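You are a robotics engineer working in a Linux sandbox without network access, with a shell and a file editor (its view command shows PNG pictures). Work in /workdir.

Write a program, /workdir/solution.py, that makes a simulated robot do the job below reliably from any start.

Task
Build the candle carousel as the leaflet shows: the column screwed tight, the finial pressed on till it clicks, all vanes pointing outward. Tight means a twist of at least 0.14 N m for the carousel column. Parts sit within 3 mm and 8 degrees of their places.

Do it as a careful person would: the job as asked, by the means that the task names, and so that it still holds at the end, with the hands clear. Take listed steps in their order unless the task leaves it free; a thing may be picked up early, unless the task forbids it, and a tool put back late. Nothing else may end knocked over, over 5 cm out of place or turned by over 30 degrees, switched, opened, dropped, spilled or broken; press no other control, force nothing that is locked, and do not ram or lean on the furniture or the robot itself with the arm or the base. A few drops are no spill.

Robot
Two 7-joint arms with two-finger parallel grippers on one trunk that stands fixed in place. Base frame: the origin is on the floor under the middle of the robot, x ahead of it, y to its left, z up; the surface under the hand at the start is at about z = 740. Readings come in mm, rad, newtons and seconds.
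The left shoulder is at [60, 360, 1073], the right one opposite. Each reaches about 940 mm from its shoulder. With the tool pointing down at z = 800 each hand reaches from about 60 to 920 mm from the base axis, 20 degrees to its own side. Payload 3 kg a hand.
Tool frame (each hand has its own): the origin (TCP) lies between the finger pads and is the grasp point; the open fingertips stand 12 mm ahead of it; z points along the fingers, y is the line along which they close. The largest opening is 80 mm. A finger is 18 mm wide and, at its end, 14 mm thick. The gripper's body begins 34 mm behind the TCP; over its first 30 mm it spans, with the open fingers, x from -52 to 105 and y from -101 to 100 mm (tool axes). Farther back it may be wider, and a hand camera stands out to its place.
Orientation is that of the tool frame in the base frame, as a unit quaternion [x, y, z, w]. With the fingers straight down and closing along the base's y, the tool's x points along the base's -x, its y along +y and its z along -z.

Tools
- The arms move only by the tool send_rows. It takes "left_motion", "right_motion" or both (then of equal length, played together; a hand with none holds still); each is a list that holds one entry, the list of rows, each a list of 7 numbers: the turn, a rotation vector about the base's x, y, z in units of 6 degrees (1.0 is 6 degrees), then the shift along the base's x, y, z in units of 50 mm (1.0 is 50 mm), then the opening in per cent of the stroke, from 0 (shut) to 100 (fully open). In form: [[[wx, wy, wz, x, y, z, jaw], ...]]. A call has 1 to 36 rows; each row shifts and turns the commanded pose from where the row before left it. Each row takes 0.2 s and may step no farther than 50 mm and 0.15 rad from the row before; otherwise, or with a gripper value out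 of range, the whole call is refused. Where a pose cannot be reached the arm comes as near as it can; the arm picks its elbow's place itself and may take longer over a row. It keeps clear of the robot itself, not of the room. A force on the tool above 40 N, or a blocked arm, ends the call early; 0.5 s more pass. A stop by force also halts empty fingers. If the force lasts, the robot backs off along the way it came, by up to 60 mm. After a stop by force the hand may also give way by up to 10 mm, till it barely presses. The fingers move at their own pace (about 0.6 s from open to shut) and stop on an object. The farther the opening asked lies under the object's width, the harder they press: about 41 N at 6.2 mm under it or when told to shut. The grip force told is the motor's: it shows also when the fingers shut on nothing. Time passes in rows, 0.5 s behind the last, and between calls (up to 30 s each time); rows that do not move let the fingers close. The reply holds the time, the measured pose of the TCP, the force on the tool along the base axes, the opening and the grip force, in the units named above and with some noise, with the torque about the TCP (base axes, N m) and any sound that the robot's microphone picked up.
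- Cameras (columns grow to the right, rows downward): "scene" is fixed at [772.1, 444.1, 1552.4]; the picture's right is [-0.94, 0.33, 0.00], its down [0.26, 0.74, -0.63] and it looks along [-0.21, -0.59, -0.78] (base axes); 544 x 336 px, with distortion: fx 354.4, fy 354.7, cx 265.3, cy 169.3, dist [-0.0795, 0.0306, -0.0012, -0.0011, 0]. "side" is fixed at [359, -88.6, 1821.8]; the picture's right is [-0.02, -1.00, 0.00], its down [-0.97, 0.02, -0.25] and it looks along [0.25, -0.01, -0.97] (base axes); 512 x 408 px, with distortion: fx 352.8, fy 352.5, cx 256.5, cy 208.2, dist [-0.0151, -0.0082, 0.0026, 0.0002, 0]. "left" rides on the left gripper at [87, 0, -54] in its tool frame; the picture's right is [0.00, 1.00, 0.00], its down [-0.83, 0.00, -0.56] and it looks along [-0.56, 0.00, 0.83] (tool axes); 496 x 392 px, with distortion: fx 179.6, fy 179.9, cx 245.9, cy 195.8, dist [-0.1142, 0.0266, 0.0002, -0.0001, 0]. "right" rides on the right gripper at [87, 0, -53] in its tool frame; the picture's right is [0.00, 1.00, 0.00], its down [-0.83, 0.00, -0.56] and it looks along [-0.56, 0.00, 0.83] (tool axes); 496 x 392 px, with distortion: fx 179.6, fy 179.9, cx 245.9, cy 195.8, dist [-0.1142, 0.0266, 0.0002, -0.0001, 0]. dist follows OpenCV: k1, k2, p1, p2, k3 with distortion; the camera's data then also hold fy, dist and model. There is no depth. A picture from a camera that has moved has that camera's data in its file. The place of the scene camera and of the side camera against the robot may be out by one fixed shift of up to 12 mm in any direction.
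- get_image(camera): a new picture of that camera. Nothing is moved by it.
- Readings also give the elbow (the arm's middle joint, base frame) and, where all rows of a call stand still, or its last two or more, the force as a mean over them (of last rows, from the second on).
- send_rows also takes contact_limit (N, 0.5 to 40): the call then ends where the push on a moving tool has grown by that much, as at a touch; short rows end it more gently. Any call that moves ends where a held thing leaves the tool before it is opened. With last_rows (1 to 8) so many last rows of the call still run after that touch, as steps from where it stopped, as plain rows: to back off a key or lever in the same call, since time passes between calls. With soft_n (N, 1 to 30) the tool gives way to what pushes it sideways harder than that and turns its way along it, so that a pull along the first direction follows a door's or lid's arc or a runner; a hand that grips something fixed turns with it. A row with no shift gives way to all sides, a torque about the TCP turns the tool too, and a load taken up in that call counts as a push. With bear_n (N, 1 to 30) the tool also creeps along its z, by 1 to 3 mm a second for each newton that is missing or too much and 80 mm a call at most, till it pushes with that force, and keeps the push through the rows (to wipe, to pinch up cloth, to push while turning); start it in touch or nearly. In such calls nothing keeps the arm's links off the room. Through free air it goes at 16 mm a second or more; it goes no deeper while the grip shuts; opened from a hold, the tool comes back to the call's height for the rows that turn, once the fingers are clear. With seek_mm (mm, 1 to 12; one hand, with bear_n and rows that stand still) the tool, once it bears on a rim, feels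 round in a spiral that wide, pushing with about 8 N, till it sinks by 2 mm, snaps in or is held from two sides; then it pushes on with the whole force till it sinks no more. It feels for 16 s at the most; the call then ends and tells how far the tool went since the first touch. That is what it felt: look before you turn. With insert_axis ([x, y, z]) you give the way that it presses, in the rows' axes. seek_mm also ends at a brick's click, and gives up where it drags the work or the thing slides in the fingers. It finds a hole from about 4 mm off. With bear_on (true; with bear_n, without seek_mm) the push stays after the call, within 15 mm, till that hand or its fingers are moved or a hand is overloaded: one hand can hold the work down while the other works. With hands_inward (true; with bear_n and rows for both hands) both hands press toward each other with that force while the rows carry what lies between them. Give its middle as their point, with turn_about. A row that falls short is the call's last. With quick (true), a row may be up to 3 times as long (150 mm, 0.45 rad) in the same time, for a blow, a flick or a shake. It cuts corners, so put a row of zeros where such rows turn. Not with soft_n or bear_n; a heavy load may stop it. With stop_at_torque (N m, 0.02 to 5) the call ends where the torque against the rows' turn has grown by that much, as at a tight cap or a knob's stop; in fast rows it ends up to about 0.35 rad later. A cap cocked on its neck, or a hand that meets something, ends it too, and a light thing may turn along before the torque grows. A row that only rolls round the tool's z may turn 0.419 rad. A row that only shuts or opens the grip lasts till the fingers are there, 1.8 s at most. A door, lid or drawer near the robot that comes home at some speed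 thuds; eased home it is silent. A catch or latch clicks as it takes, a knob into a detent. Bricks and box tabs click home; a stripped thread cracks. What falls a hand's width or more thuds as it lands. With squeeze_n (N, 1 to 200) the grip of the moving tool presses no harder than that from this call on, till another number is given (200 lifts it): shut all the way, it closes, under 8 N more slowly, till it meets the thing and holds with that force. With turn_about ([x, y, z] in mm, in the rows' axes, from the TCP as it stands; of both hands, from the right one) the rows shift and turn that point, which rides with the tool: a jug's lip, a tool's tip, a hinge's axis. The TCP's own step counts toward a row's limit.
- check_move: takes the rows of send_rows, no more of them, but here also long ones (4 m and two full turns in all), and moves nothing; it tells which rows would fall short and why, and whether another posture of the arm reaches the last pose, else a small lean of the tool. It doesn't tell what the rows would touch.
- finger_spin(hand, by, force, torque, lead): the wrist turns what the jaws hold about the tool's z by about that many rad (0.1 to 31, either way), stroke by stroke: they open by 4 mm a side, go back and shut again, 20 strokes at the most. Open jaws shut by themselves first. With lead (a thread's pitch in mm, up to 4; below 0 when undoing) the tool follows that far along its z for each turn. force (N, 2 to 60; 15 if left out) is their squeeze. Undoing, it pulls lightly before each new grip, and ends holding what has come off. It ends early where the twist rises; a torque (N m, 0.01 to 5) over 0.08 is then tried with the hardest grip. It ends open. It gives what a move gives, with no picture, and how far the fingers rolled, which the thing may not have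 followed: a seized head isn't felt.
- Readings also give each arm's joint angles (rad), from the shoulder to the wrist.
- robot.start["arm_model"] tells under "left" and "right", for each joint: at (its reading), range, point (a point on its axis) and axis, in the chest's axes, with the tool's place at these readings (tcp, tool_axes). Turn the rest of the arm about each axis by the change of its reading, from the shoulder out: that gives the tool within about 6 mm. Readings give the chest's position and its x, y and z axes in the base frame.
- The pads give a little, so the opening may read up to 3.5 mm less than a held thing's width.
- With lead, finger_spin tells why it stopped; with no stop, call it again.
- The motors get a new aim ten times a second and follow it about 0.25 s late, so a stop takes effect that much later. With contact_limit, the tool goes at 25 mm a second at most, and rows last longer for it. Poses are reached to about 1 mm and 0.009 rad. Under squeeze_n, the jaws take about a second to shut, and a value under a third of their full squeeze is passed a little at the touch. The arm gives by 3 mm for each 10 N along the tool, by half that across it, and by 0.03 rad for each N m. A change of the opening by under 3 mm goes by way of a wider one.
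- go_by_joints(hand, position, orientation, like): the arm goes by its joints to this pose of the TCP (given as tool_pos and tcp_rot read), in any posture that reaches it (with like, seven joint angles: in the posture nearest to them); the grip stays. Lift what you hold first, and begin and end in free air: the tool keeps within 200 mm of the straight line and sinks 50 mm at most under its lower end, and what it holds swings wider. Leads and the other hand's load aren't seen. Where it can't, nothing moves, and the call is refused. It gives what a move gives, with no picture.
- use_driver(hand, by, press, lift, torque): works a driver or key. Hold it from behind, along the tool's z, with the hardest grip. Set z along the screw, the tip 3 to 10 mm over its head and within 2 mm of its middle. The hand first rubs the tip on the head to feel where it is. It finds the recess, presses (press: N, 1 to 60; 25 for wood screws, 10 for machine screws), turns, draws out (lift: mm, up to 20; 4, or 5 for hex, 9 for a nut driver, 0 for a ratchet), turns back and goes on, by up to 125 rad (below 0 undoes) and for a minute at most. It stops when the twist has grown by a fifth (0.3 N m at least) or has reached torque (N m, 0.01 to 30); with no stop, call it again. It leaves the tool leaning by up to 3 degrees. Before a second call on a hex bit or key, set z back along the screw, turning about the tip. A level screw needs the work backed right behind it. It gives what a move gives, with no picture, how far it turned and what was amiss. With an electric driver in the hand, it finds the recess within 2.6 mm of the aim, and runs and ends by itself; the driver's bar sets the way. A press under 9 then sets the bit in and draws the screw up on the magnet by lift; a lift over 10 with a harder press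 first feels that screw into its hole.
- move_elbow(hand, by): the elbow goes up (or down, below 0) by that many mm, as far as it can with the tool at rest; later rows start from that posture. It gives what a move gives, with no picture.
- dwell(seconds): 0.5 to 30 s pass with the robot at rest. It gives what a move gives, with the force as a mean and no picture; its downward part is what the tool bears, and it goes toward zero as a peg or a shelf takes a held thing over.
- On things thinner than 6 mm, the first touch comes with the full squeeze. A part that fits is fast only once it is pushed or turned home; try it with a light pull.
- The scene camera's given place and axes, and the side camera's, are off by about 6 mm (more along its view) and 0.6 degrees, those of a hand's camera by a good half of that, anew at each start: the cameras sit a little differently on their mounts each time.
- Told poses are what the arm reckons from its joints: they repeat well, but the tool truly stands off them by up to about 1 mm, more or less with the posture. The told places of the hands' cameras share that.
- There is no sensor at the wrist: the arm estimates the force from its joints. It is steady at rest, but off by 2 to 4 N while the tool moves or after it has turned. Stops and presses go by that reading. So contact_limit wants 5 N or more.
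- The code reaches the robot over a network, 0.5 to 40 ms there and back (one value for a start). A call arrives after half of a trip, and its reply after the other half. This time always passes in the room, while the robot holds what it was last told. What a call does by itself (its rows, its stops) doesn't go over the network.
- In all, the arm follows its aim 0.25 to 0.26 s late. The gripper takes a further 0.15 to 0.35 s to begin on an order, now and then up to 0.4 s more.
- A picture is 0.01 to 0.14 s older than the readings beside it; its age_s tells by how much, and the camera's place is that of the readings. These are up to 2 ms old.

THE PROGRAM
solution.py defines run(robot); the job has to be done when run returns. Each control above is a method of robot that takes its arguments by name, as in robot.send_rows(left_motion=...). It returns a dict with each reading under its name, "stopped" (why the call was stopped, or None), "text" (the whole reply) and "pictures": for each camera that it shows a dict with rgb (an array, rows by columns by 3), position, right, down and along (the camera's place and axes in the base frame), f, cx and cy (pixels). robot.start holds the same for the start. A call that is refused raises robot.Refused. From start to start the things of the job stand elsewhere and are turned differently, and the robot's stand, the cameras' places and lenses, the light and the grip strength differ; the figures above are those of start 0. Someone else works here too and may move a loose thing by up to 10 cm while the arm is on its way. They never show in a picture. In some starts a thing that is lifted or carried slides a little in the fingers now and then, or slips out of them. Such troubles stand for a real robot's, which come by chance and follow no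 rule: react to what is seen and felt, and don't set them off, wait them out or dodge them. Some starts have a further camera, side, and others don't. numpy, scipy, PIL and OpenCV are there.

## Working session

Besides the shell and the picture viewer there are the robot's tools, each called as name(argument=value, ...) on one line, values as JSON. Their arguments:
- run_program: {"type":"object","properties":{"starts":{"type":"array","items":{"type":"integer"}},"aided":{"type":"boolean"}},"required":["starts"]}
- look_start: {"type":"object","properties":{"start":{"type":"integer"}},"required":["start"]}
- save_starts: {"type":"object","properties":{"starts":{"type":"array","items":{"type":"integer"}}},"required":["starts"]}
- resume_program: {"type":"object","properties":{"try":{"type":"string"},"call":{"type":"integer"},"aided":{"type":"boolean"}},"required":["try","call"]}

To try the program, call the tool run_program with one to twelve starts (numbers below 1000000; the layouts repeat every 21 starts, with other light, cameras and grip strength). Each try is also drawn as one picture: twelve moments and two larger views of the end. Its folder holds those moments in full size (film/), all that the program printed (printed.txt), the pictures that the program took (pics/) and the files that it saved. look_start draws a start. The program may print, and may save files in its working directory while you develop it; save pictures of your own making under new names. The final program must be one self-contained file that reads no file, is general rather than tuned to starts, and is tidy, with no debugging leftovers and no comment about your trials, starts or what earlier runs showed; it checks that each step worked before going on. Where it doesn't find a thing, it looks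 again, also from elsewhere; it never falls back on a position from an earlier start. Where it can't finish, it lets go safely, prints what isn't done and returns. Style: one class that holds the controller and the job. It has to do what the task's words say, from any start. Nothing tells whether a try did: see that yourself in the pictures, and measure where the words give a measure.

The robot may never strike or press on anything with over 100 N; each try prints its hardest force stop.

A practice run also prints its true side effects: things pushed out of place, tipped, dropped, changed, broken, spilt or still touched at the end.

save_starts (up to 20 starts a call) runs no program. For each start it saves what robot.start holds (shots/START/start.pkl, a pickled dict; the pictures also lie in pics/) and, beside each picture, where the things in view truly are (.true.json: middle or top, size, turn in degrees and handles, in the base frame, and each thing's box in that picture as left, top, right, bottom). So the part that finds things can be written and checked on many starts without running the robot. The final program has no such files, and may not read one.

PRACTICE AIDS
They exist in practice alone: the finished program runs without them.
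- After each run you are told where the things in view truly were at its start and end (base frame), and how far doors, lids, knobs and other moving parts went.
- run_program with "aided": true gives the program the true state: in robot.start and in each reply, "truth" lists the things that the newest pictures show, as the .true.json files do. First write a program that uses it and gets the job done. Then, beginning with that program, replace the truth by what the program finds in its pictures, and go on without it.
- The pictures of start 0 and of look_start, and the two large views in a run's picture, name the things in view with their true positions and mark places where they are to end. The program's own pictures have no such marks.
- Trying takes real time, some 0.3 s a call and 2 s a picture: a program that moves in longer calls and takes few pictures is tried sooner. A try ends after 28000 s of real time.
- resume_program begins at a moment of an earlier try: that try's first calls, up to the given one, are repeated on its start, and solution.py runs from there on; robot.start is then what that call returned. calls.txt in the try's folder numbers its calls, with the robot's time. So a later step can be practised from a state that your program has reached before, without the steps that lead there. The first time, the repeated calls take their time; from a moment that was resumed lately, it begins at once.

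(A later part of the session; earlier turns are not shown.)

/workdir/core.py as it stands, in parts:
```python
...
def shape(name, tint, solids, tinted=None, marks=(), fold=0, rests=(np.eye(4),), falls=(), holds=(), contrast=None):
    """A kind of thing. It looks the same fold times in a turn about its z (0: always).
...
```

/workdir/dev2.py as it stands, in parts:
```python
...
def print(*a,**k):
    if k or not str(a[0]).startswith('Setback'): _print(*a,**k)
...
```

run_program(starts=[112,113,114,115,116,117,118,119,120,121,122,123])

```text
start 112: the program ran to its end; ended at 1500 s after 1045 calls; force stops 0; side effects: none; picture: runs/034_start112/film.png
truly, at the start (base frame, mm): carousel base middle [632.0, -201.0, 758.0], turned -96.0 degrees; tealight holder middle [777.0, -40.0, 746.0], turned 8.0 degrees; tall tealight middle [497.0, -28.0, 749.0], turned 85.0 degrees; tealight holder middle [390.0, -99.0, 746.0], turned 127.0 degrees; tall tealight middle [629.0, 85.0, 749.0], turned 74.0 degrees; tealight holder middle [735.0, 54.0, 746.0], turned 2.0 degrees; tall tealight middle [781.0, -189.0, 749.0], turned -34.0 degrees; vane hub middle [571.0, -428.0, 762.0], turned -88.0 degrees; blue vane middle [682.0, -698.0, 751.0], turned -27.0 degrees; blue vane middle [713.0, -458.0, 765.0], turned -94.0 degrees; blue vane middle [442.0, -254.0, 751.0], turned 103.0 degrees; blue vane middle [738.0, -384.0, 749.0], turned 168.0 degrees; blue vane middle [366.0, -377.0, 751.0], turned 130.0 degrees; blue vane middle [869.0, -537.0, 751.0], turned 39.0 degrees; carousel column middle [361.0, -468.0, 811.0], turned 141.0 degrees; red finial middle [605.0, -569.0, 758.0], turned -96.0 degrees
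truly, at the end (base frame, mm): carousel base middle [631.0, -201.0, 758.0], turned -97.0 degrees; tealight holder middle [689.0, -208.0, 766.0], turned 1.0 degrees; tall tealight middle [607.0, -149.0, 772.0], turned 81.0 degrees; tealight holder middle [608.0, -148.0, 766.0], turned 128.0 degrees; tall tealight middle [596.0, -249.0, 772.0], turned 72.0 degrees; tealight holder middle [596.0, -248.0, 766.0], turned -33.0 degrees; tall tealight middle [689.0, -208.0, 772.0], turned -26.0 degrees; vane hub middle [631.0, -201.0, 903.0], turned -36.0 degrees; blue vane middle [638.0, -138.0, 902.0], turned 84.0 degrees; blue vane middle [580.0, -164.0, 902.0], turned 144.0 degrees; blue vane middle [573.0, -226.0, 902.0], turned -156.0 degrees; blue vane middle [681.0, -239.0, 902.0], turned -37.0 degrees; blue vane middle [624.0, -264.0, 902.0], turned -96.0 degrees; blue vane middle [689.0, -176.0, 902.0], turned 24.0 degrees; carousel column middle [631.0, -201.0, 835.0], turned 154.0 degrees; red finial middle [631.0, -201.0, 936.0], turned -33.0 degrees
Setback: a column had to be laid elsewhere first.
Setback: the vane slipped out.
Setback: the vane has slid too far in the fingers.
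Setback: a vane had to be laid elsewhere first.
Setback: the vane slipped out.
The carousel is built.

start 113: the program ran to its end; ended at 1292 s after 913 calls; force stops 0; side effects: none; picture: runs/034_start113/film.png
truly, at the start (base frame, mm): carousel base middle [774.0, -52.0, 758.0], turned 176.0 degrees; tealight holder middle [530.0, 15.0, 746.0], turned 20.0 degrees; tall tealight middle [636.0, 45.0, 749.0], turned -180.0 degrees; tealight holder middle [830.0, 92.0, 746.0], turned -179.0 degrees; tall tealight middle [529.0, 191.0, 749.0], turned -67.0 degrees; tealight holder middle [506.0, -130.0, 746.0], turned -111.0 degrees; tall tealight middle [688.0, 192.0, 749.0], turned 147.0 degrees; vane hub middle [619.0, -285.0, 762.0], turned -87.0 degrees; blue vane middle [624.0, -399.0, 751.0], turned -138.0 degrees; blue vane middle [653.0, -166.0, 751.0], turned -95.0 degrees; blue vane middle [697.0, -585.0, 751.0], turned 66.0 degrees; blue vane middle [925.0, -497.0, 751.0], turned -52.0 degrees; blue vane middle [813.0, -475.0, 757.0], turned 46.0 degrees; blue vane middle [629.0, -565.0, 751.0], turned -92.0 degrees; carousel column middle [430.0, -222.0, 811.0], turned -171.0 degrees; red finial middle [499.0, -364.0, 758.0], turned -176.0 degrees
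truly, at the end (base frame, mm): carousel base middle [772.0, -53.0, 758.0], turned 167.0 degrees; tealight holder middle [760.0, -109.0, 766.0], turned 20.0 degrees; tall tealight middle [829.0, -35.0, 772.0], turned -143.0 degrees; tealight holder middle [829.0, -35.0, 766.0], turned -176.0 degrees; tall tealight middle [760.0, -109.0, 772.0], turned -67.0 degrees; tealight holder middle [730.0, -14.0, 766.0], turned -120.0 degrees; tall tealight middle [730.0, -14.0, 772.0], turned 121.0 degrees; vane hub middle [772.0, -53.0, 903.0], turned -13.0 degrees; blue vane middle [729.0, -99.0, 902.0], turned -133.0 degrees; blue vane middle [791.0, -113.0, 902.0], turned -73.0 degrees; blue vane middle [815.0, -6.0, 902.0], turned 47.0 degrees; blue vane middle [754.0, 8.0, 901.0], turned 107.0 degrees; blue vane middle [711.0, -38.0, 901.0], turned 167.0 degrees; blue vane middle [834.0, -66.0, 902.0], turned -13.0 degrees; carousel column middle [772.0, -53.0, 835.0], turned -176.0 degrees; red finial middle [772.0, -52.0, 936.0], turned -113.0 degrees
Setback: the holder isn't where it was.
Setback: a vane had to be laid elsewhere first.
Setback: a vane had to be laid elsewhere first.
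The carousel is built.

start 114: the program ran to its end; ended at 1198 s after 889 calls; force stops 0; side effects: none; picture: runs/034_start114/film.png
truly, at the start (base frame, mm): carousel base middle [587.0, -150.0, 758.0], turned -90.0 degrees; tealight holder middle [516.0, 151.0, 746.0], turned 170.0 degrees; tall tealight middle [725.0, 16.0, 749.0], turned -137.0 degrees; tealight holder middle [396.0, -148.0, 746.0], turned -141.0 degrees; tall tealight middle [551.0, -12.0, 749.0], turned 133.0 degrees; tealight holder middle [479.0, -13.0, 746.0], turned 161.0 degrees; tall tealight middle [634.0, -4.0, 749.0], turned 5.0 degrees; vane hub middle [392.0, -380.0, 762.0], turned -130.0 degrees; blue vane middle [394.0, -242.0, 751.0], turned -176.0 degrees; blue vane middle [604.0, -286.0, 751.0], turned 169.0 degrees; blue vane middle [530.0, -407.0, 751.0], turned -50.0 degrees; blue vane middle [539.0, -532.0, 751.0], turned -171.0 degrees; blue vane middle [628.0, -551.0, 751.0], turned 132.0 degrees; blue vane middle [832.0, -458.0, 751.0], turned -12.0 degrees; carousel column middle [440.0, -521.0, 811.0], turned -28.0 degrees; red finial middle [716.0, -177.0, 758.0], turned 107.0 degrees
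truly, at the end (base frame, mm): carousel base middle [586.0, -149.0, 758.0], turned -92.0 degrees; tealight holder middle [556.0, -198.0, 766.0], turned 178.0 degrees; tall tealight middle [557.0, -198.0, 772.0], turned -130.0 degrees; tealight holder middle [559.0, -98.0, 766.0], turned -144.0 degrees; tall tealight middle [644.0, -151.0, 772.0], turned 124.0 degrees; tealight holder middle [644.0, -151.0, 766.0], turned 168.0 degrees; tall tealight middle [559.0, -98.0, 772.0], turned 13.0 degrees; vane hub middle [586.0, -149.0, 903.0], turned -91.0 degrees; blue vane middle [641.0, -119.0, 902.0], turned 29.0 degrees; blue vane middle [584.0, -213.0, 902.0], turned -91.0 degrees; blue vane middle [531.0, -180.0, 902.0], turned -151.0 degrees; blue vane middle [640.0, -182.0, 902.0], turned -31.0 degrees; blue vane middle [587.0, -86.0, 902.0], turned 89.0 degrees; blue vane middle [532.0, -117.0, 902.0], turned 149.0 degrees; carousel column middle [586.0, -149.0, 835.0], turned -32.0 degrees; red finial middle [586.0, -150.0, 936.0], turned 156.0 degrees
Setback: a vane had to be laid elsewhere first.
The carousel is built.

start 115: the program ran to its end; ended at 1213 s after 868 calls; force stops 0; side effects: none; picture: runs/034_start115/film.png
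truly, at the start (base frame, mm): carousel base middle [590.0, -205.0, 758.0], turned -86.0 degrees; tealight holder middle [462.0, -69.0, 746.0], turned 6.0 degrees; tall tealight middle [383.0, 118.0, 749.0], turned 102.0 degrees; tealight holder middle [558.0, 27.0, 746.0], turned -40.0 degrees; tall tealight middle [507.0, 175.0, 749.0], turned 32.0 degrees; tealight holder middle [659.0, -6.0, 746.0], turned 32.0 degrees; tall tealight middle [730.0, -100.0, 749.0], turned 20.0 degrees; vane hub middle [395.0, -199.0, 762.0], turned -106.0 degrees; blue vane middle [656.0, -626.0, 751.0], turned -125.0 degrees; blue vane middle [833.0, -525.0, 751.0], turned -1.0 degrees; blue vane middle [383.0, -445.0, 751.0], turned 147.0 degrees; blue vane middle [591.0, -389.0, 751.0], turned 77.0 degrees; blue vane middle [410.0, -548.0, 751.0], turned 63.0 degrees; blue vane middle [712.0, -218.0, 751.0], turned 96.0 degrees; carousel column middle [453.0, -328.0, 811.0], turned 91.0 degrees; red finial middle [491.0, -416.0, 758.0], turned -175.0 degrees
truly, at the end (base frame, mm): carousel base middle [591.0, -206.0, 758.0], turned -88.0 degrees; tealight holder middle [649.0, -204.0, 766.0], turned -4.0 degrees; tall tealight middle [561.0, -157.0, 772.0], turned 104.0 degrees; tealight holder middle [564.0, -256.0, 766.0], turned -48.0 degrees; tall tealight middle [564.0, -256.0, 772.0], turned 26.0 degrees; tealight holder middle [561.0, -157.0, 766.0], turned 20.0 degrees; tall tealight middle [649.0, -204.0, 772.0], turned 20.0 degrees; vane hub middle [591.0, -206.0, 903.0], turned -89.0 degrees; blue vane middle [647.0, -236.0, 901.0], turned -29.0 degrees; blue vane middle [645.0, -173.0, 901.0], turned 31.0 degrees; blue vane middle [593.0, -269.0, 902.0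], turned -89.0 degrees; blue vane middle [536.0, -176.0, 902.0], turned 151.0 degrees; blue vane middle [590.0, -143.0, 902.0], turned 91.0 degrees; blue vane middle [538.0, -238.0, 902.0], turned -149.0 degrees; carousel column middle [591.0, -206.0, 835.0], turned 80.0 degrees; red finial middle [592.0, -206.0, 936.0], turned -132.0 degrees
The carousel is built.

start 116: the program ran to its end; ended at 1203 s after 857 calls; force stops 0; side effects: none; picture: runs/034_start116/film.png
truly, at the start (base frame, mm): carousel base middle [594.0, -188.0, 758.0], turned -94.0 degrees; tealight holder middle [605.0, 16.0, 746.0], turned -27.0 degrees; tall tealight middle [731.0, -109.0, 749.0], turned -170.0 degrees; tealight holder middle [372.0, 46.0, 746.0], turned 170.0 degrees; tall tealight middle [374.0, -110.0, 749.0], turned 125.0 degrees; tealight holder middle [651.0, 99.0, 746.0], turned 22.0 degrees; tall tealight middle [510.0, -10.0, 749.0], turned 103.0 degrees; vane hub middle [521.0, -408.0, 762.0], turned -104.0 degrees; blue vane middle [404.0, -493.0, 751.0], turned -119.0 degrees; blue vane middle [753.0, -242.0, 751.0], turned -74.0 degrees; blue vane middle [466.0, -579.0, 751.0], turned -108.0 degrees; blue vane middle [402.0, -310.0, 751.0], turned -105.0 degrees; blue vane middle [747.0, -329.0, 757.0], turned 101.0 degrees; blue vane middle [606.0, -558.0, 761.0], turned 41.0 degrees; carousel column middle [409.0, -394.0, 811.0], turned 55.0 degrees; red finial middle [464.0, -113.0, 758.0], turned -78.0 degrees
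truly, at the end (base frame, mm): carousel base middle [591.0, -189.0, 758.0], turned -97.0 degrees; tealight holder middle [649.0, -196.0, 766.0], turned -34.0 degrees; tall tealight middle [648.0, -197.0, 772.0], turned -176.0 degrees; tealight holder middle [556.0, -236.0, 766.0], turned 161.0 degrees; tall tealight middle [556.0, -236.0, 772.0], turned 123.0 degrees; tealight holder middle [569.0, -137.0, 766.0], turned 11.0 degrees; tall tealight middle [568.0, -137.0, 772.0], turned 90.0 degrees; vane hub middle [591.0, -189.0, 903.0], turned -37.0 degrees; blue vane middle [583.0, -252.0, 902.0], turned -97.0 degrees; blue vane middle [641.0, -228.0, 902.0], turned -37.0 degrees; blue vane middle [649.0, -165.0, 902.0], turned 23.0 degrees; blue vane middle [533.0, -213.0, 902.0], turned -157.0 degrees; blue vane middle [599.0, -127.0, 902.0], turned 83.0 degrees; blue vane middle [541.0, -151.0, 901.0], turned 143.0 degrees; carousel column middle [591.0, -189.0, 835.0], turned 61.0 degrees; red finial middle [591.0, -189.0, 936.0], turned -12.0 degrees
The carousel is built.

start 117: the program ran to its end; ended at 1147 s after 823 calls; force stops 0; side effects: none; picture: runs/034_start117/film.png
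truly, at the start (base frame, mm): carousel base middle [652.0, -123.0, 758.0], turned -92.0 degrees; tealight holder middle [600.0, 20.0, 746.0], turned -150.0 degrees; tall tealight middle [744.0, 26.0, 749.0], turned 25.0 degrees; tealight holder middle [480.0, -110.0, 746.0], turned -16.0 degrees; tall tealight middle [816.0, -11.0, 749.0], turned 23.0 degrees; tealight holder middle [864.0, 92.0, 746.0], turned -129.0 degrees; tall tealight middle [740.0, 205.0, 749.0], turned 145.0 degrees; vane hub middle [623.0, -298.0, 762.0], turned -170.0 degrees; blue vane middle [391.0, -297.0, 751.0], turned -155.0 degrees; blue vane middle [772.0, -341.0, 765.0], turned -90.0 degrees; blue vane middle [815.0, -135.0, 751.0], turned -130.0 degrees; blue vane middle [661.0, -540.0, 751.0], turned -49.0 degrees; blue vane middle [505.0, -344.0, 751.0], turned 136.0 degrees; blue vane middle [920.0, -494.0, 751.0], turned -126.0 degrees; carousel column middle [570.0, -464.0, 811.0], turned 147.0 degrees; red finial middle [563.0, -530.0, 758.0], turned 82.0 degrees
truly, at the end (base frame, mm): carousel base middle [653.0, -124.0, 758.0], turned -92.0 degrees; tealight holder middle [711.0, -126.0, 766.0], turned -152.0 degrees; tall tealight middle [710.0, -127.0, 772.0], turned 31.0 degrees; tealight holder middle [626.0, -72.0, 766.0], turned -12.0 degrees; tall tealight middle [626.0, -72.0, 772.0], turned -8.0 degrees; tealight holder middle [622.0, -172.0, 766.0], turned -66.0 degrees; tall tealight middle [621.0, -172.0, 772.0], turned 154.0 degrees; vane hub middle [652.0, -124.0, 903.0], turned -92.0 degrees; blue vane middle [706.0, -157.0, 902.0], turned -32.0 degrees; blue vane middle [597.0, -154.0, 902.0], turned -152.0 degrees; blue vane middle [708.0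, -94.0, 902.0], turned 28.0 degrees; blue vane middle [654.0, -61.0, 902.0], turned 88.0 degrees; blue vane middle [650.0, -187.0, 902.0], turned -92.0 degrees; blue vane middle [598.0, -91.0, 902.0], turned 148.0 degrees; carousel column middle [653.0, -124.0, 835.0], turned 153.0 degrees; red finial middle [652.0, -124.0, 936.0], turned 137.0 degrees
Setback: a vane had to be laid elsewhere first.
The carousel is built.

start 118: the program ran to its end; ended at 1270 s after 909 calls; force stops 0; side effects: none; picture: runs/034_start118/film.png
truly, at the start (base frame, mm): carousel base middle [575.0, -144.0, 758.0], turned -85.0 degrees; tealight holder middle [605.0, 27.0, 746.0], turned -23.0 degrees; tall tealight middle [739.0, -31.0, 749.0], turned 118.0 degrees; tealight holder middle [440.0, -252.0, 746.0], turned -89.0 degrees; tall tealight middle [817.0, 176.0, 749.0], turned 84.0 degrees; tealight holder middle [396.0, -87.0, 746.0], turned 69.0 degrees; tall tealight middle [535.0, 40.0, 749.0], turned -18.0 degrees; vane hub middle [421.0, -345.0, 762.0], turned -180.0 degrees; blue vane middle [682.0, -554.0, 751.0], turned 29.0 degrees; blue vane middle [672.0, -341.0, 765.0], turned -90.0 degrees; blue vane middle [761.0, -301.0, 751.0], turned 92.0 degrees; blue vane middle [580.0, -558.0, 751.0], turned 68.0 degrees; blue vane middle [820.0, -474.0, 751.0], turned -29.0 degrees; blue vane middle [604.0, -269.0, 751.0], turned -1.0 degrees; carousel column middle [503.0, -509.0, 811.0], turned -72.0 degrees; red finial middle [513.0, -354.0, 758.0], turned -52.0 degrees
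truly, at the end (base frame, mm): carousel base middle [575.0, -145.0, 758.0], turned -85.0 degrees; tealight holder middle [543.0, -97.0, 766.0], turned -20.0 degrees; tall tealight middle [543.0, -98.0, 772.0], turned 101.0 degrees; tealight holder middle [633.0, -139.0, 766.0], turned -94.0 degrees; tall tealight middle [550.0, -197.0, 772.0], turned 85.0 degrees; tealight holder middle [551.0, -198.0, 766.0], turned 64.0 degrees; tall tealight middle [632.0, -139.0, 772.0], turned -27.0 degrees; vane hub middle [575.0, -145.0, 903.0], turned -145.0 degrees; blue vane middle [570.0, -82.0, 902.0], turned 95.0 degrees; blue vane middle [524.0, -181.0, 902.0], turned -145.0 degrees; blue vane middle [632.0, -172.0, 902.0], turned -25.0 degrees; blue vane middle [627.0, -109.0, 902.0], turned 35.0 degrees; blue vane middle [518.0, -118.0, 902.0], turned 155.0 degrees; blue vane middle [581.0, -208.0, 902.0], turned -85.0 degrees; carousel column middle [575.0, -145.0, 835.0], turned -76.0 degrees; red finial middle [575.0, -145.0, 936.0], turned 15.0 degrees
Setback: the vane isn't where it was.
Setback: a vane had to be laid elsewhere first.
The carousel is built.

start 119: the program ran to its end; ended at 1299 s after 941 calls; force stops 0; side effects: none; picture: runs/034_start119/film.png
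truly, at the start (base frame, mm): carousel base middle [509.0, -169.0, 758.0], turned -8.0 degrees; tealight holder middle [795.0, 123.0, 746.0], turned -146.0 degrees; tall tealight middle [633.0, -18.0, 749.0], turned 99.0 degrees; tealight holder middle [445.0, 40.0, 746.0], turned -27.0 degrees; tall tealight middle [521.0, 14.0, 749.0], turned 66.0 degrees; tealight holder middle [585.0, 93.0, 746.0], turned 30.0 degrees; tall tealight middle [712.0, -114.0, 749.0], turned -88.0 degrees; vane hub middle [534.0, -392.0, 762.0], turned -87.0 degrees; blue vane middle [321.0, -464.0, 751.0], turned -171.0 degrees; blue vane middle [758.0, -217.0, 751.0], turned -95.0 degrees; blue vane middle [683.0, -236.0, 751.0], turned -107.0 degrees; blue vane middle [424.0, -571.0, 751.0], turned -32.0 degrees; blue vane middle [631.0, -635.0, 751.0], turned -140.0 degrees; blue vane middle [554.0, -502.0, 751.0], turned 73.0 degrees; carousel column middle [413.0, -373.0, 811.0], turned 17.0 degrees; red finial middle [730.0, -621.0, 758.0], turned 103.0 degrees
truly, at the end (base frame, mm): carousel base middle [508.0, -170.0, 758.0], turned -10.0 degrees; tealight holder middle [453.0, -191.0, 766.0], turned -171.0 degrees; tall tealight middle [517.0, -114.0, 772.0], turned 94.0 degrees; tealight holder middle [552.0, -207.0, 766.0], turned -17.0 degrees; tall tealight middle [552.0, -207.0, 772.0], turned 56.0 degrees; tealight holder middle [517.0, -113.0, 766.0], turned 31.0 degrees; tall tealight middle [453.0, -191.0, 772.0], turned -86.0 degrees; vane hub middle [508.0, -170.0, 903.0], turned -9.0 degrees; blue vane middle [468.0, -219.0, 902.0], turned -129.0 degrees; blue vane middle [446.0, -160.0, 902.0], turned 171.0 degrees; blue vane middle [530.0, -229.0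, 902.0], turned -69.0 degrees; blue vane middle [548.0, -121.0, 902.0], turned 51.0 degrees; blue vane middle [486.0, -111.0, 902.0], turned 111.0 degrees; blue vane middle [570.0, -180.0, 902.0], turned -9.0 degrees; carousel column middle [508.0, -170.0, 835.0], turned 23.0 degrees; red finial middle [508.0, -170.0, 936.0], turned 166.0 degrees
Setback: a vane had to be laid elsewhere first.
The carousel is built.

start 120: the program ran to its end; ended at 1262 s after 884 calls; force stops 0; side effects: none; picture: runs/034_start120/film.png
truly, at the start (base frame, mm): carousel base middle [607.0, -179.0, 758.0], turned -74.0 degrees; tealight holder middle [612.0, 166.0, 746.0], turned 167.0 degrees; tall tealight middle [476.0, 127.0, 749.0], turned -117.0 degrees; tealight holder middle [591.0, 15.0, 746.0], turned 67.0 degrees; tall tealight middle [667.0, -10.0, 749.0], turned -19.0 degrees; tealight holder middle [365.0, -89.0, 746.0], turned 122.0 degrees; tall tealight middle [724.0, 81.0, 749.0], turned -4.0 degrees; vane hub middle [335.0, -462.0, 762.0], turned -152.0 degrees; blue vane middle [667.0, -634.0, 751.0], turned -11.0 degrees; blue vane middle [398.0, -301.0, 751.0], turned 144.0 degrees; blue vane middle [531.0, -408.0, 751.0], turned 111.0 degrees; blue vane middle [600.0, -529.0, 751.0], turned 99.0 degrees; blue vane middle [541.0, -631.0, 751.0], turned 99.0 degrees; blue vane middle [753.0, -525.0, 767.0], turned 161.0 degrees; carousel column middle [471.0, -516.0, 811.0], turned -71.0 degrees; red finial middle [812.0, -466.0, 758.0], turned 156.0 degrees
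truly, at the end (base frame, mm): carousel base middle [603.0, -180.0, 758.0], turned -87.0 degrees; tealight holder middle [577.0, -232.0, 766.0], turned 144.0 degrees; tall tealight middle [577.0, -231.0, 772.0], turned -131.0 degrees; tealight holder middle [661.0, -176.0, 766.0], turned 57.0 degrees; tall tealight middle [661.0, -176.0, 772.0], turned -41.0 degrees; tealight holder middle [571.0, -131.0, 766.0], turned 112.0 degrees; tall tealight middle [571.0, -131.0, 772.0], turned -23.0 degrees; vane hub middle [603.0, -179.0, 903.0], turned -86.0 degrees; blue vane middle [660.0, -208.0, 902.0], turned -26.0 degrees; blue vane middle [551.0, -214.0, 902.0], turned -146.0 degrees; blue vane middle [607.0, -242.0, 902.0], turned -86.0 degrees; blue vane middle [599.0, -116.0, 901.0], turned 94.0 degrees; blue vane middle [656.0, -145.0, 902.0], turned 34.0 degrees; blue vane middle [547.0, -151.0, 901.0], turned 153.0 degrees; carousel column middle [603.0, -180.0, 835.0], turned -84.0 degrees; red finial middle [603.0, -179.0, 936.0], turned -145.0 degrees
Setback: the holder isn't where it was.
Setback: a vane had to be laid elsewhere first.
Setback: the vane slipped out.
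Setback: a vane had to be laid elsewhere first.
The carousel is built.

start 121: the program ran to its end; ended at 1213 s after 882 calls; force stops 0; side effects: none; picture: runs/034_start121/film.png
truly, at the start (base frame, mm): carousel base middle [648.0, -134.0, 758.0], turned -88.0 degrees; tealight holder middle [693.0, 151.0, 746.0], turned 4.0 degrees; tall tealight middle [582.0, 93.0, 749.0], turned 50.0 degrees; tealight holder middle [569.0, 202.0, 746.0], turned 25.0 degrees; tall tealight middle [552.0, 23.0, 749.0], turned 47.0 degrees; tealight holder middle [702.0, 9.0, 746.0], turned 95.0 degrees; tall tealight middle [785.0, -16.0, 749.0], turned -146.0 degrees; vane hub middle [461.0, -342.0, 762.0], turned -92.0 degrees; blue vane middle [855.0, -429.0, 751.0], turned -110.0 degrees; blue vane middle [670.0, -263.0, 751.0], turned -8.0 degrees; blue vane middle [450.0, -128.0, 751.0], turned -171.0 degrees; blue vane middle [369.0, -442.0, 751.0], turned 165.0 degrees; blue vane middle [854.0, -533.0, 751.0], turned -74.0 degrees; blue vane middle [554.0, -545.0, 751.0], turned -151.0 degrees; carousel column middle [568.0, -319.0, 811.0], turned -37.0 degrees; red finial middle [691.0, -603.0, 758.0], turned 72.0 degrees
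truly, at the end (base frame, mm): carousel base middle [648.0, -134.0, 758.0], turned -92.0 degrees; tealight holder middle [620.0, -83.0, 766.0], turned 0.0 degrees; tall tealight middle [616.0, -182.0, 772.0], turned 42.0 degrees; tealight holder middle [617.0, -183.0, 766.0], turned 31.0 degrees; tall tealight middle [619.0, -83.0, 772.0], turned 38.0 degrees; tealight holder middle [705.0, -135.0, 766.0], turned 85.0 degrees; tall tealight middle [705.0, -134.0, 772.0], turned -160.0 degrees; vane hub middle [647.0, -134.0, 903.0], turned -30.0 degrees; blue vane middle [593.0, -165.0, 901.0], turned -150.0 degrees; blue vane middle [702.0, -165.0, 902.0], turned -30.0 degrees; blue vane middle [647.0, -197.0, 902.0], turned -90.0 degrees; blue vane middle [702.0, -102.0, 902.0], turned 30.0 degrees; blue vane middle [593.0, -102.0, 902.0], turned 150.0 degrees; blue vane middle [647.0, -71.0, 902.0], turned 90.0 degrees; carousel column middle [648.0, -134.0, 835.0], turned -42.0 degrees; red finial middle [647.0, -134.0, 936.0], turned 136.0 degrees
The carousel is built.

start 122: the program ran to its end; ended at 1301 s after 902 calls; force stops 0; side effects: none; picture: runs/034_start122/film.png
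truly, at the start (base frame, mm): carousel base middle [583.0, -195.0, 758.0], turned -90.0 degrees; tealight holder middle [652.0, 137.0, 746.0], turned -40.0 degrees; tall tealight middle [610.0, 61.0, 749.0], turned -2.0 degrees; tealight holder middle [730.0, -165.0, 746.0], turned -75.0 degrees; tall tealight middle [730.0, 48.0, 749.0], turned -110.0 degrees; tealight holder middle [633.0, -61.0, 746.0], turned 96.0 degrees; tall tealight middle [451.0, 38.0, 749.0], turned -126.0 degrees; vane hub middle [403.0, -328.0, 762.0], turned 19.0 degrees; blue vane middle [457.0, -422.0, 751.0], turned -40.0 degrees; blue vane middle [713.0, -34.0, 751.0], turned -94.0 degrees; blue vane middle [713.0, -268.0, 751.0], turned 65.0 degrees; blue vane middle [526.0, -545.0, 751.0], turned 168.0 degrees; blue vane middle [655.0, -519.0, 765.0], turned 114.0 degrees; blue vane middle [522.0, -626.0, 751.0], turned -93.0 degrees; carousel column middle [512.0, -352.0, 811.0], turned -88.0 degrees; red finial middle [397.0, -561.0, 758.0], turned -19.0 degrees
truly, at the end (base frame, mm): carousel base middle [583.0, -195.0, 758.0], turned -90.0 degrees; tealight holder middle [554.0, -246.0, 766.0], turned -18.0 degrees; tall tealight middle [641.0, -196.0, 772.0], turned -11.0 degrees; tealight holder middle [554.0, -145.0, 766.0], turned -72.0 degrees; tall tealight middle [554.0, -246.0, 772.0], turned -93.0 degrees; tealight holder middle [641.0, -196.0, 766.0], turned 100.0 degrees; tall tealight middle [554.0, -146.0, 772.0], turned -136.0 degrees; vane hub middle [583.0, -195.0, 903.0], turned 32.0 degrees; blue vane middle [527.0, -165.0, 902.0], turned 152.0 degrees; blue vane middle [581.0, -132.0, 902.0], turned 92.0 degrees; blue vane middle [529.0, -229.0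, 902.0], turned -148.0 degrees; blue vane middle [584.0, -258.0, 902.0], turned -89.0 degrees; blue vane middle [638.0, -226.0, 902.0], turned -28.0 degrees; blue vane middle [637.0, -162.0, 902.0], turned 32.0 degrees; carousel column middle [583.0, -195.0, 835.0], turned -91.0 degrees; red finial middle [583.0, -196.0, 936.0], turned -17.0 degrees
Setback: the vane slipped out.
The carousel is built.

start 123: the program ran to its end; ended at 1351 s after 951 calls; force stops 0; side effects: none; picture: runs/034_start123/film.png
truly, at the start (base frame, mm): carousel base middle [663.0, -253.0, 758.0], turned -90.0 degrees; tealight holder middle [849.0, 64.0, 746.0], turned -175.0 degrees; tall tealight middle [387.0, -186.0, 749.0], turned -78.0 degrees; tealight holder middle [597.0, 120.0, 746.0], turned 51.0 degrees; tall tealight middle [502.0, -159.0, 749.0], turned -12.0 degrees; tealight holder middle [400.0, -23.0, 746.0], turned -13.0 degrees; tall tealight middle [676.0, -89.0, 749.0], turned -127.0 degrees; vane hub middle [445.0, -528.0, 762.0], turned -178.0 degrees; blue vane middle [882.0, -510.0, 751.0], turned -44.0 degrees; blue vane middle [545.0, -452.0, 751.0], turned 167.0 degrees; blue vane middle [508.0, -292.0, 751.0], turned -33.0 degrees; blue vane middle [636.0, -584.0, 751.0], turned 109.0 degrees; blue vane middle [773.0, -323.0, 751.0], turned 89.0 degrees; blue vane middle [753.0, -600.0, 763.0], turned 23.0 degrees; carousel column middle [576.0, -503.0, 811.0], turned 146.0 degrees; red finial middle [469.0, -449.0, 758.0], turned 68.0 degrees
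truly, at the end (base frame, mm): carousel base middle [662.0, -254.0, 758.0], turned -99.0 degrees; tealight holder middle [641.0, -201.0, 766.0], turned 121.0 degrees; tall tealight middle [625.0, -301.0, 772.0], turned -97.0 degrees; tealight holder middle [625.0, -300.0, 766.0], turned 38.0 degrees; tall tealight middle [640.0, -201.0, 772.0], turned -11.0 degrees; tealight holder middle [719.0, -263.0, 766.0], turned -20.0 degrees; tall tealight middle [719.0, -263.0, 772.0], turned -139.0 degrees; vane hub middle [662.0, -255.0, 903.0], turned -97.0 degrees; blue vane middle [670.0, -192.0, 902.0], turned 83.0 degrees; blue vane middle [653.0, -317.0, 901.0], turned -97.0 degrees; blue vane middle [603.0, -279.0, 902.0], turned -157.0 degrees; blue vane middle [720.0, -231.0, 902.0], turned 23.0 degrees; blue vane middle [712.0, -293.0, 901.0], turned -37.0 degrees; blue vane middle [612.0, -216.0, 902.0], turned 143.0 degrees; carousel column middle [662.0, -254.0, 835.0], turned 148.0 degrees; red finial middle [662.0, -255.0, 936.0], turned 135.0 degrees
Setback: a vane had to be laid elsewhere first.
Setback: the vane has slid too far in the fingers.
The carousel is built.
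```

```bash
cd /workdir && cmp solution.py bak/final_c.py && echo same; ls runs/034_start112 runs/034_start112/film; cat chk.py | head -30; grep -h -c "slipped out" runs/03[24]_*/printed.txt | tr '\n' ' '; echo; cat runs/03[24]_*/printed.txt | sort | uniq -c | sort -rn; for r in runs/034_*; do cmp $r/solution.py solution.py; done
```

```text
same
runs/034_start112:
calls.txt
film
film.png
pics
printed.txt
solution.py

runs/034_start112/film:
00_0s.png
01_89s.png
02_131s.png
03_188s.png
04_261s.png
05_365s.png
06_503s.png
07_690s.png
08_948s.png
09_1116s.png
10_1308s.png
11_1500s.png
"""chk.py RUN: short per-start report from dev traces"""
import sys,glob,re
for d in sorted(glob.glob(f'/workdir/runs/{sys.argv[1]}_*'),key=lambda d:int(d.split('start')[-1])):
    print('==',d.split('/')[-1],open(d+'/printed.txt').read().strip()[-300:].replace('\n',' | '))
    try:
        for l in open(d+'/trace.txt'):
            if 'SETBACK' in l or 'REFUSED' in l or 'thud' in l or 'set_aside' in l: print('  ',re.sub(' +',' ',l.strip())[:120])
    except FileNotFoundError: pass
0 1 0 1 0 1 1 0 5 0 1 0 2 0 0 0 0 0 0 0 1 0 1 0 
     24 The carousel is built.
     17 Setback: a vane had to be laid elsewhere first.
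     11 Setback: the vane slipped out.
      3 Setback: the holder isn't where it was.
      2 Setback: the vane has slid too far in the fingers.
      2 Setback: the tealight slipped out.
      2 Setback: the tealight isn't where it was.
      2 Setback: the hub isn't where it was.
      2 Setback: a column had to be laid elsewhere first.
      1 Setback: the vane isn't where it was.
      1 Setback: the holder slipped out.
      1 Setback: the fingers don't get round the tealight.
      1 Setback: the base isn't where it was.
```

```bash
cd /workdir && cat > end34.py <<'E'
import numpy as np
# base x,y,yaw | holders | tealights | hub x,y,yaw | vanes x,y,yaw | column | finial   (true end states of run 034)
D={112:((631,-201,-97),[(689,-208),(608,-148),(596,-248)],[(607,-149),(596,-249),(689,-208)],(631,-201,-36),[(638,-138,84),(580,-164,144),(573,-226,-156),(681,-239,-37),(624,-264,-96),(689,-176,24)],(631,-201),(631,-201)),
113:((772,-53,167),[(760,-109),(829,-35),(730,-14)],[(829,-35),(760,-109),(730,-14)],(772,-53,-13),[(729,-99,-133),(791,-113,-73),(815,-6,47),(754,8,107),(711,-38,167),(834,-66,-13)],(772,-53),(772,-52)),
114:((586,-149,-92),[(556,-198),(559,-98),(644,-151)],[(557,-198),(644,-151),(559,-98)],(586,-149,-91),[(641,-119,29),(584,-213,-91),(531,-180,-151),(640,-182,-31),(587,-86,89),(532,-117,149)],(586,-149),(586,-150)),
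115:((591,-206,-88),[(649,-204),(564,-256),(561,-157)],[(561,-157),(564,-256),(649,-204)],(591,-206,-89),[(647,-236,-29),(645,-173,31),(593,-269,-89),(536,-176,151),(590,-143,91),(538,-238,-149)],(591,-206),(592,-206)),
116:((591,-189,-97),[(649,-196),(556,-236),(569,-137)],[(648,-197),(556,-236),(568,-137)],(591,-189,-37),[(583,-252,-97),(641,-228,-37),(649,-165,23),(533,-213,-157),(599,-127,83),(541,-151,143)],(591,-189),(591,-189)),
117:((653,-124,-92),[(711,-126),(626,-72),(622,-172)],[(710,-127),(626,-72),(621,-172)],(652,-124,-92),[(706,-157,-32),(597,-154,-152),(708,-94,28),(654,-61,88),(650,-187,-92),(598,-91,148)],(653,-124),(652,-124)),
118:((575,-145,-85),[(543,-97),(633,-139),(551,-198)],[(543,-98),(550,-197),(632,-139)],(575,-145,-145),[(570,-82,95),(524,-181,-145),(632,-172,-25),(627,-109,35),(518,-118,155),(581,-208,-85)],(575,-145),(575,-145)),
119:((508,-170,-10),[(453,-191),(552,-207),(517,-113)],[(517,-114),(552,-207),(453,-191)],(508,-170,-9),[(468,-219,-129),(446,-160,171),(530,-229,-69),(548,-121,51),(486,-111,111),(570,-180,-9)],(508,-170),(508,-170)),
120:((603,-180,-87),[(577,-232),(661,-176),(571,-131)],[(577,-231),(661,-176),(571,-131)],(603,-179,-86),[(660,-208,-26),(551,-214,-146),(607,-242,-86),(599,-116,94),(656,-145,34),(547,-151,153)],(603,-180),(603,-179)),
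121:((648,-134,-92),[(620,-83),(617,-183),(705,-135)],[(616,-182),(619,-83),(705,-134)],(647,-134,-30),[(593,-165,-150),(702,-165,-30),(647,-197,-90),(702,-102,30),(593,-102,150),(647,-71,90)],(648,-134),(647,-134)),
122:((583,-195,-90),[(554,-246),(554,-145),(641,-196)],[(641,-196),(554,-246),(554,-146)],(583,-195,32),[(527,-165,152),(581,-132,92),(529,-229,-148),(584,-258,-89),(638,-226,-28),(637,-162,32)],(583,-195),(583,-196)),
123:((662,-254,-99),[(641,-201),(625,-300),(719,-263)],[(625,-301),(640,-201),(719,-263)],(662,-255,-97),[(670,-192,83),(653,-317,-97),(603,-279,-157),(720,-231,23),(712,-293,-37),(612,-216,143)],(662,-254),(662,-255))}
u=lambda a:np.array([np.cos(np.radians(a)),np.sin(np.radians(a))]); w=lambda a,p:(a+p/2)%p-p/2; n=np.linalg.norm
for s,(b,H,T,h,V,c,f) in D.items():
    R=[np.array(b[:2])+57.5*u(b[2]+90+120*k) for k in range(3)]
    e=lambda P:max(min(n(p-r) for p in np.array(P)) for r in R)
    S=[(np.array(h[:2])+62.5*u(h[2]+60*k),h[2]+60*k) for k in range(6)]
    ev=[min((n(np.array(v[:2])-p),abs(w(v[2]-a,360))) for v in V) for p,a in S]
    print(s,'holder %.1f light %.1f vane %.1f mm %d deg | hub angle %d | axis %.1f'%(e(H),e(T),max(x[0] for x in ev),max(x[1] for x in ev),w(h[2]-b[2],60),max(n(np.subtract(x[:2],b[:2])) for x in (h,c,f))))
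E
python3 end34.py
python3 - <<'E'
import cv2,glob,numpy as np
im=cv2.imread('/workdir/runs/034_start112/film.png'); print(im.shape)
E
```

```text
112 holder 1.1 light 2.1 vane 1.4 mm 1 deg | hub angle 1 | axis 0.0
113 holder 2.3 light 2.3 vane 1.5 mm 0 deg | hub angle 0 | axis 1.0
114 holder 0.5 light 1.5 vane 1.8 mm 0 deg | hub angle 1 | axis 1.0
115 holder 0.8 light 0.8 vane 1.4 mm 0 deg | hub angle -1 | axis 1.0
116 holder 1.1 light 1.1 vane 1.4 mm 0 deg | hub angle 0 | axis 0.0
117 holder 1.2 light 1.7 vane 1.0 mm 0 deg | hub angle 0 | axis 1.0
118 holder 1.3 light 1.0 vane 0.9 mm 0 deg | hub angle 0 | axis 0.0
119 holder 1.6 light 1.6 vane 0.8 mm 0 deg | hub angle 1 | axis 0.0
120 holder 1.1 light 1.1 vane 1.8 mm 1 deg | hub angle 1 | axis 1.0
121 holder 1.1 light 2.1 vane 1.2 mm 0 deg | hub angle 2 | axis 1.0
122 holder 1.2 light 1.2 vane 1.7 mm 1 deg | hub angle 2 | axis 1.0
123 holder 1.5 light 2.5 vane 1.5 mm 0 deg | hub angle 2 | axis 1.0
(1000, 1280, 3)
```

```bash
cd /workdir && python3 - <<'E'
import cv2,glob,numpy as np
T=[]
for d in sorted(glob.glob('runs/034_start*')):
    im=cv2.imread(d+'/film.png'); h=im.shape[0]
    t=cv2.resize(im[h-430:],(760,255),interpolation=cv2.INTER_AREA); cv2.putText(t,d[-3:],(5,248),0,0.8,(0,0,255),2); T.append(t)
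cv2.imwrite('v/end34.png',np.vstack([np.hstack(T[i:i+2]) for i in range(0,12,2)]))
E
```

```text
(no output)
```

View /workdir/v/end34.png

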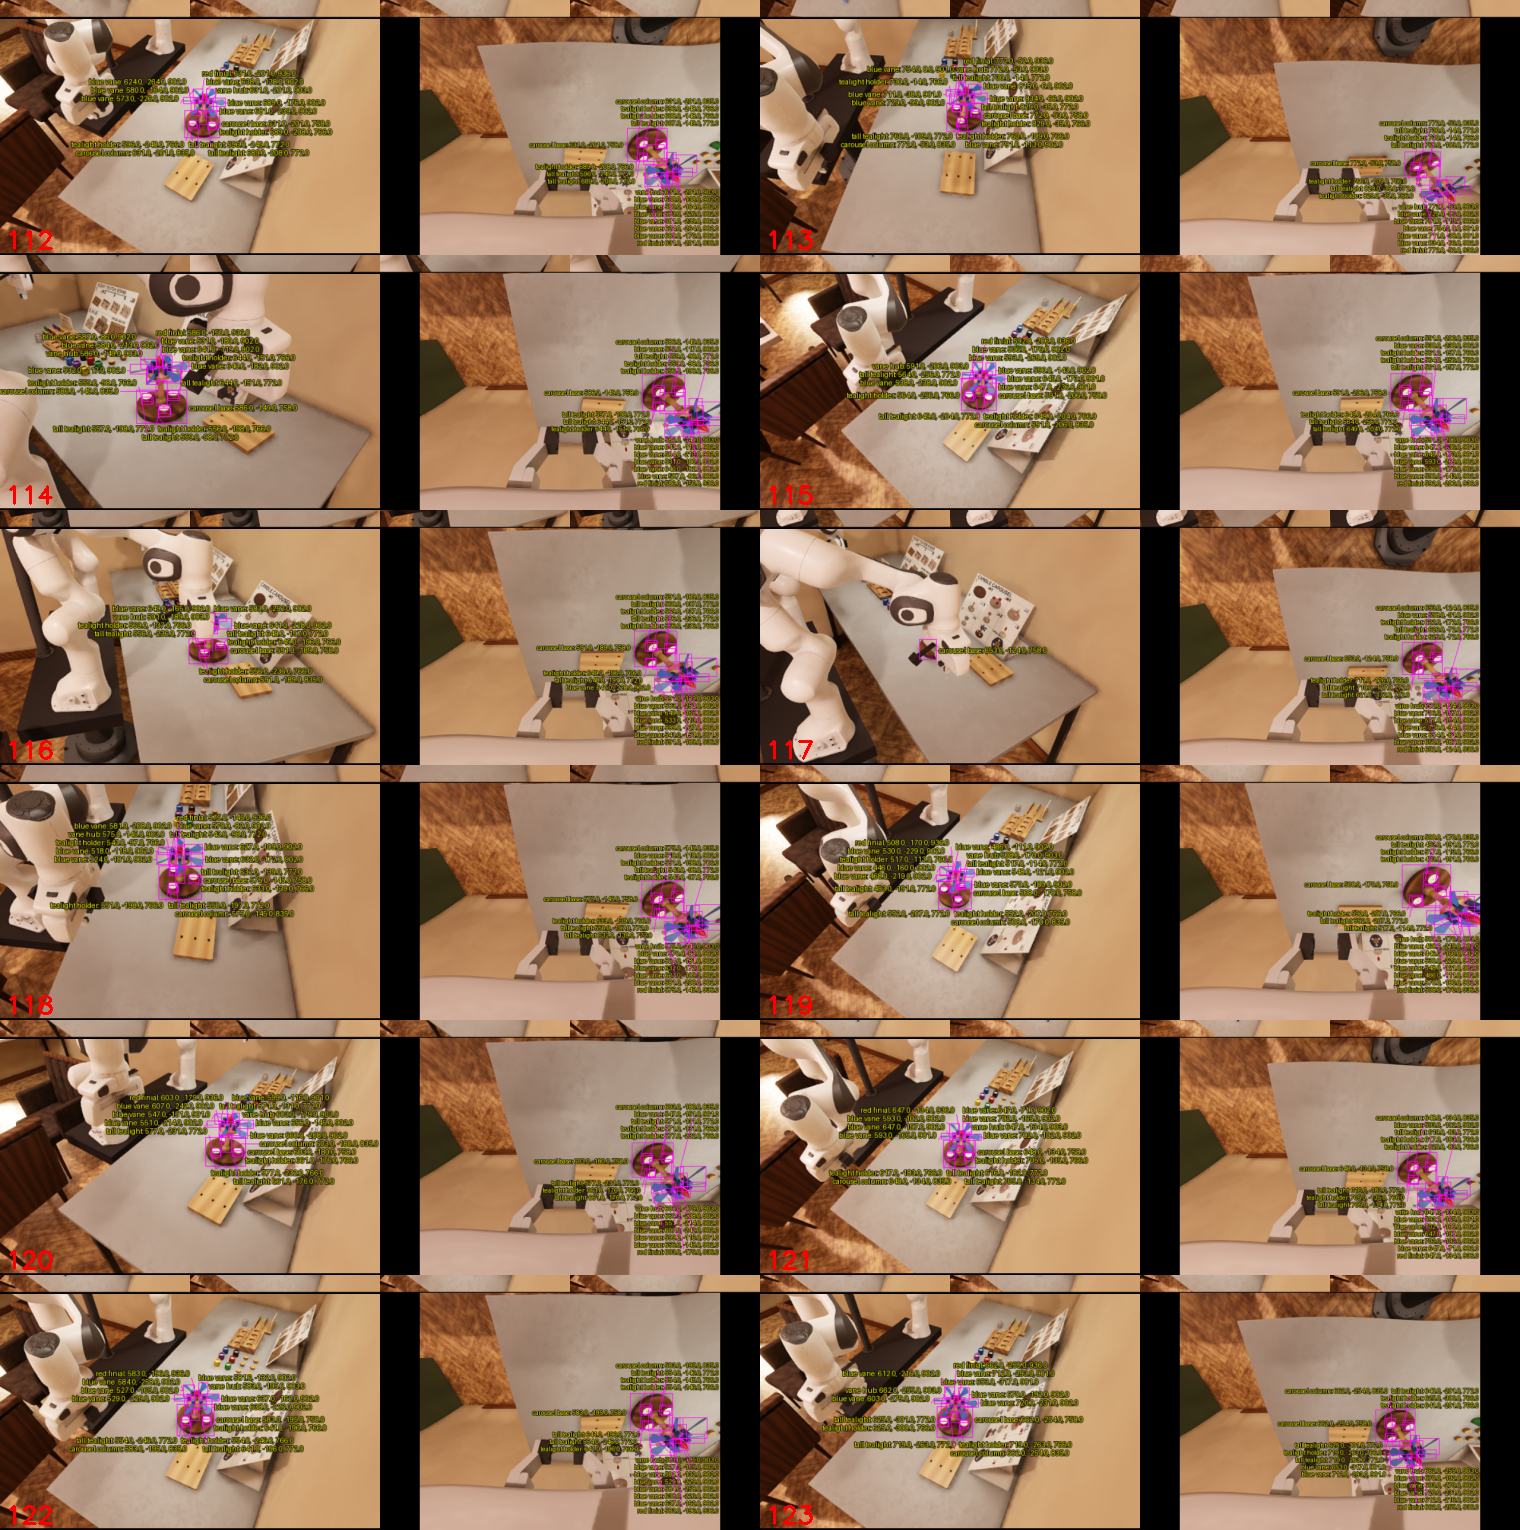

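View /workdir/runs/034_start112/film.png

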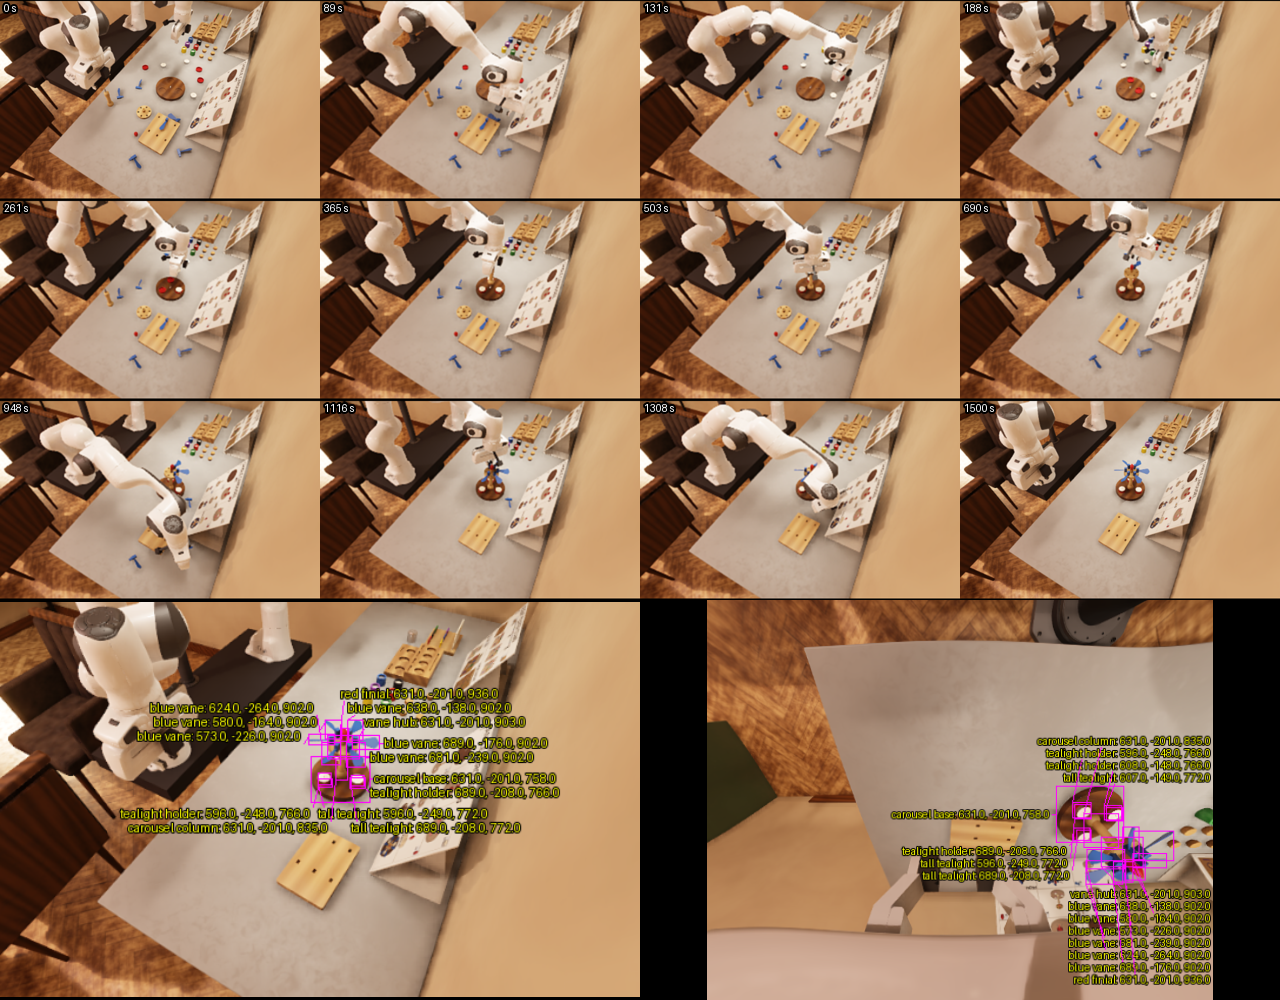

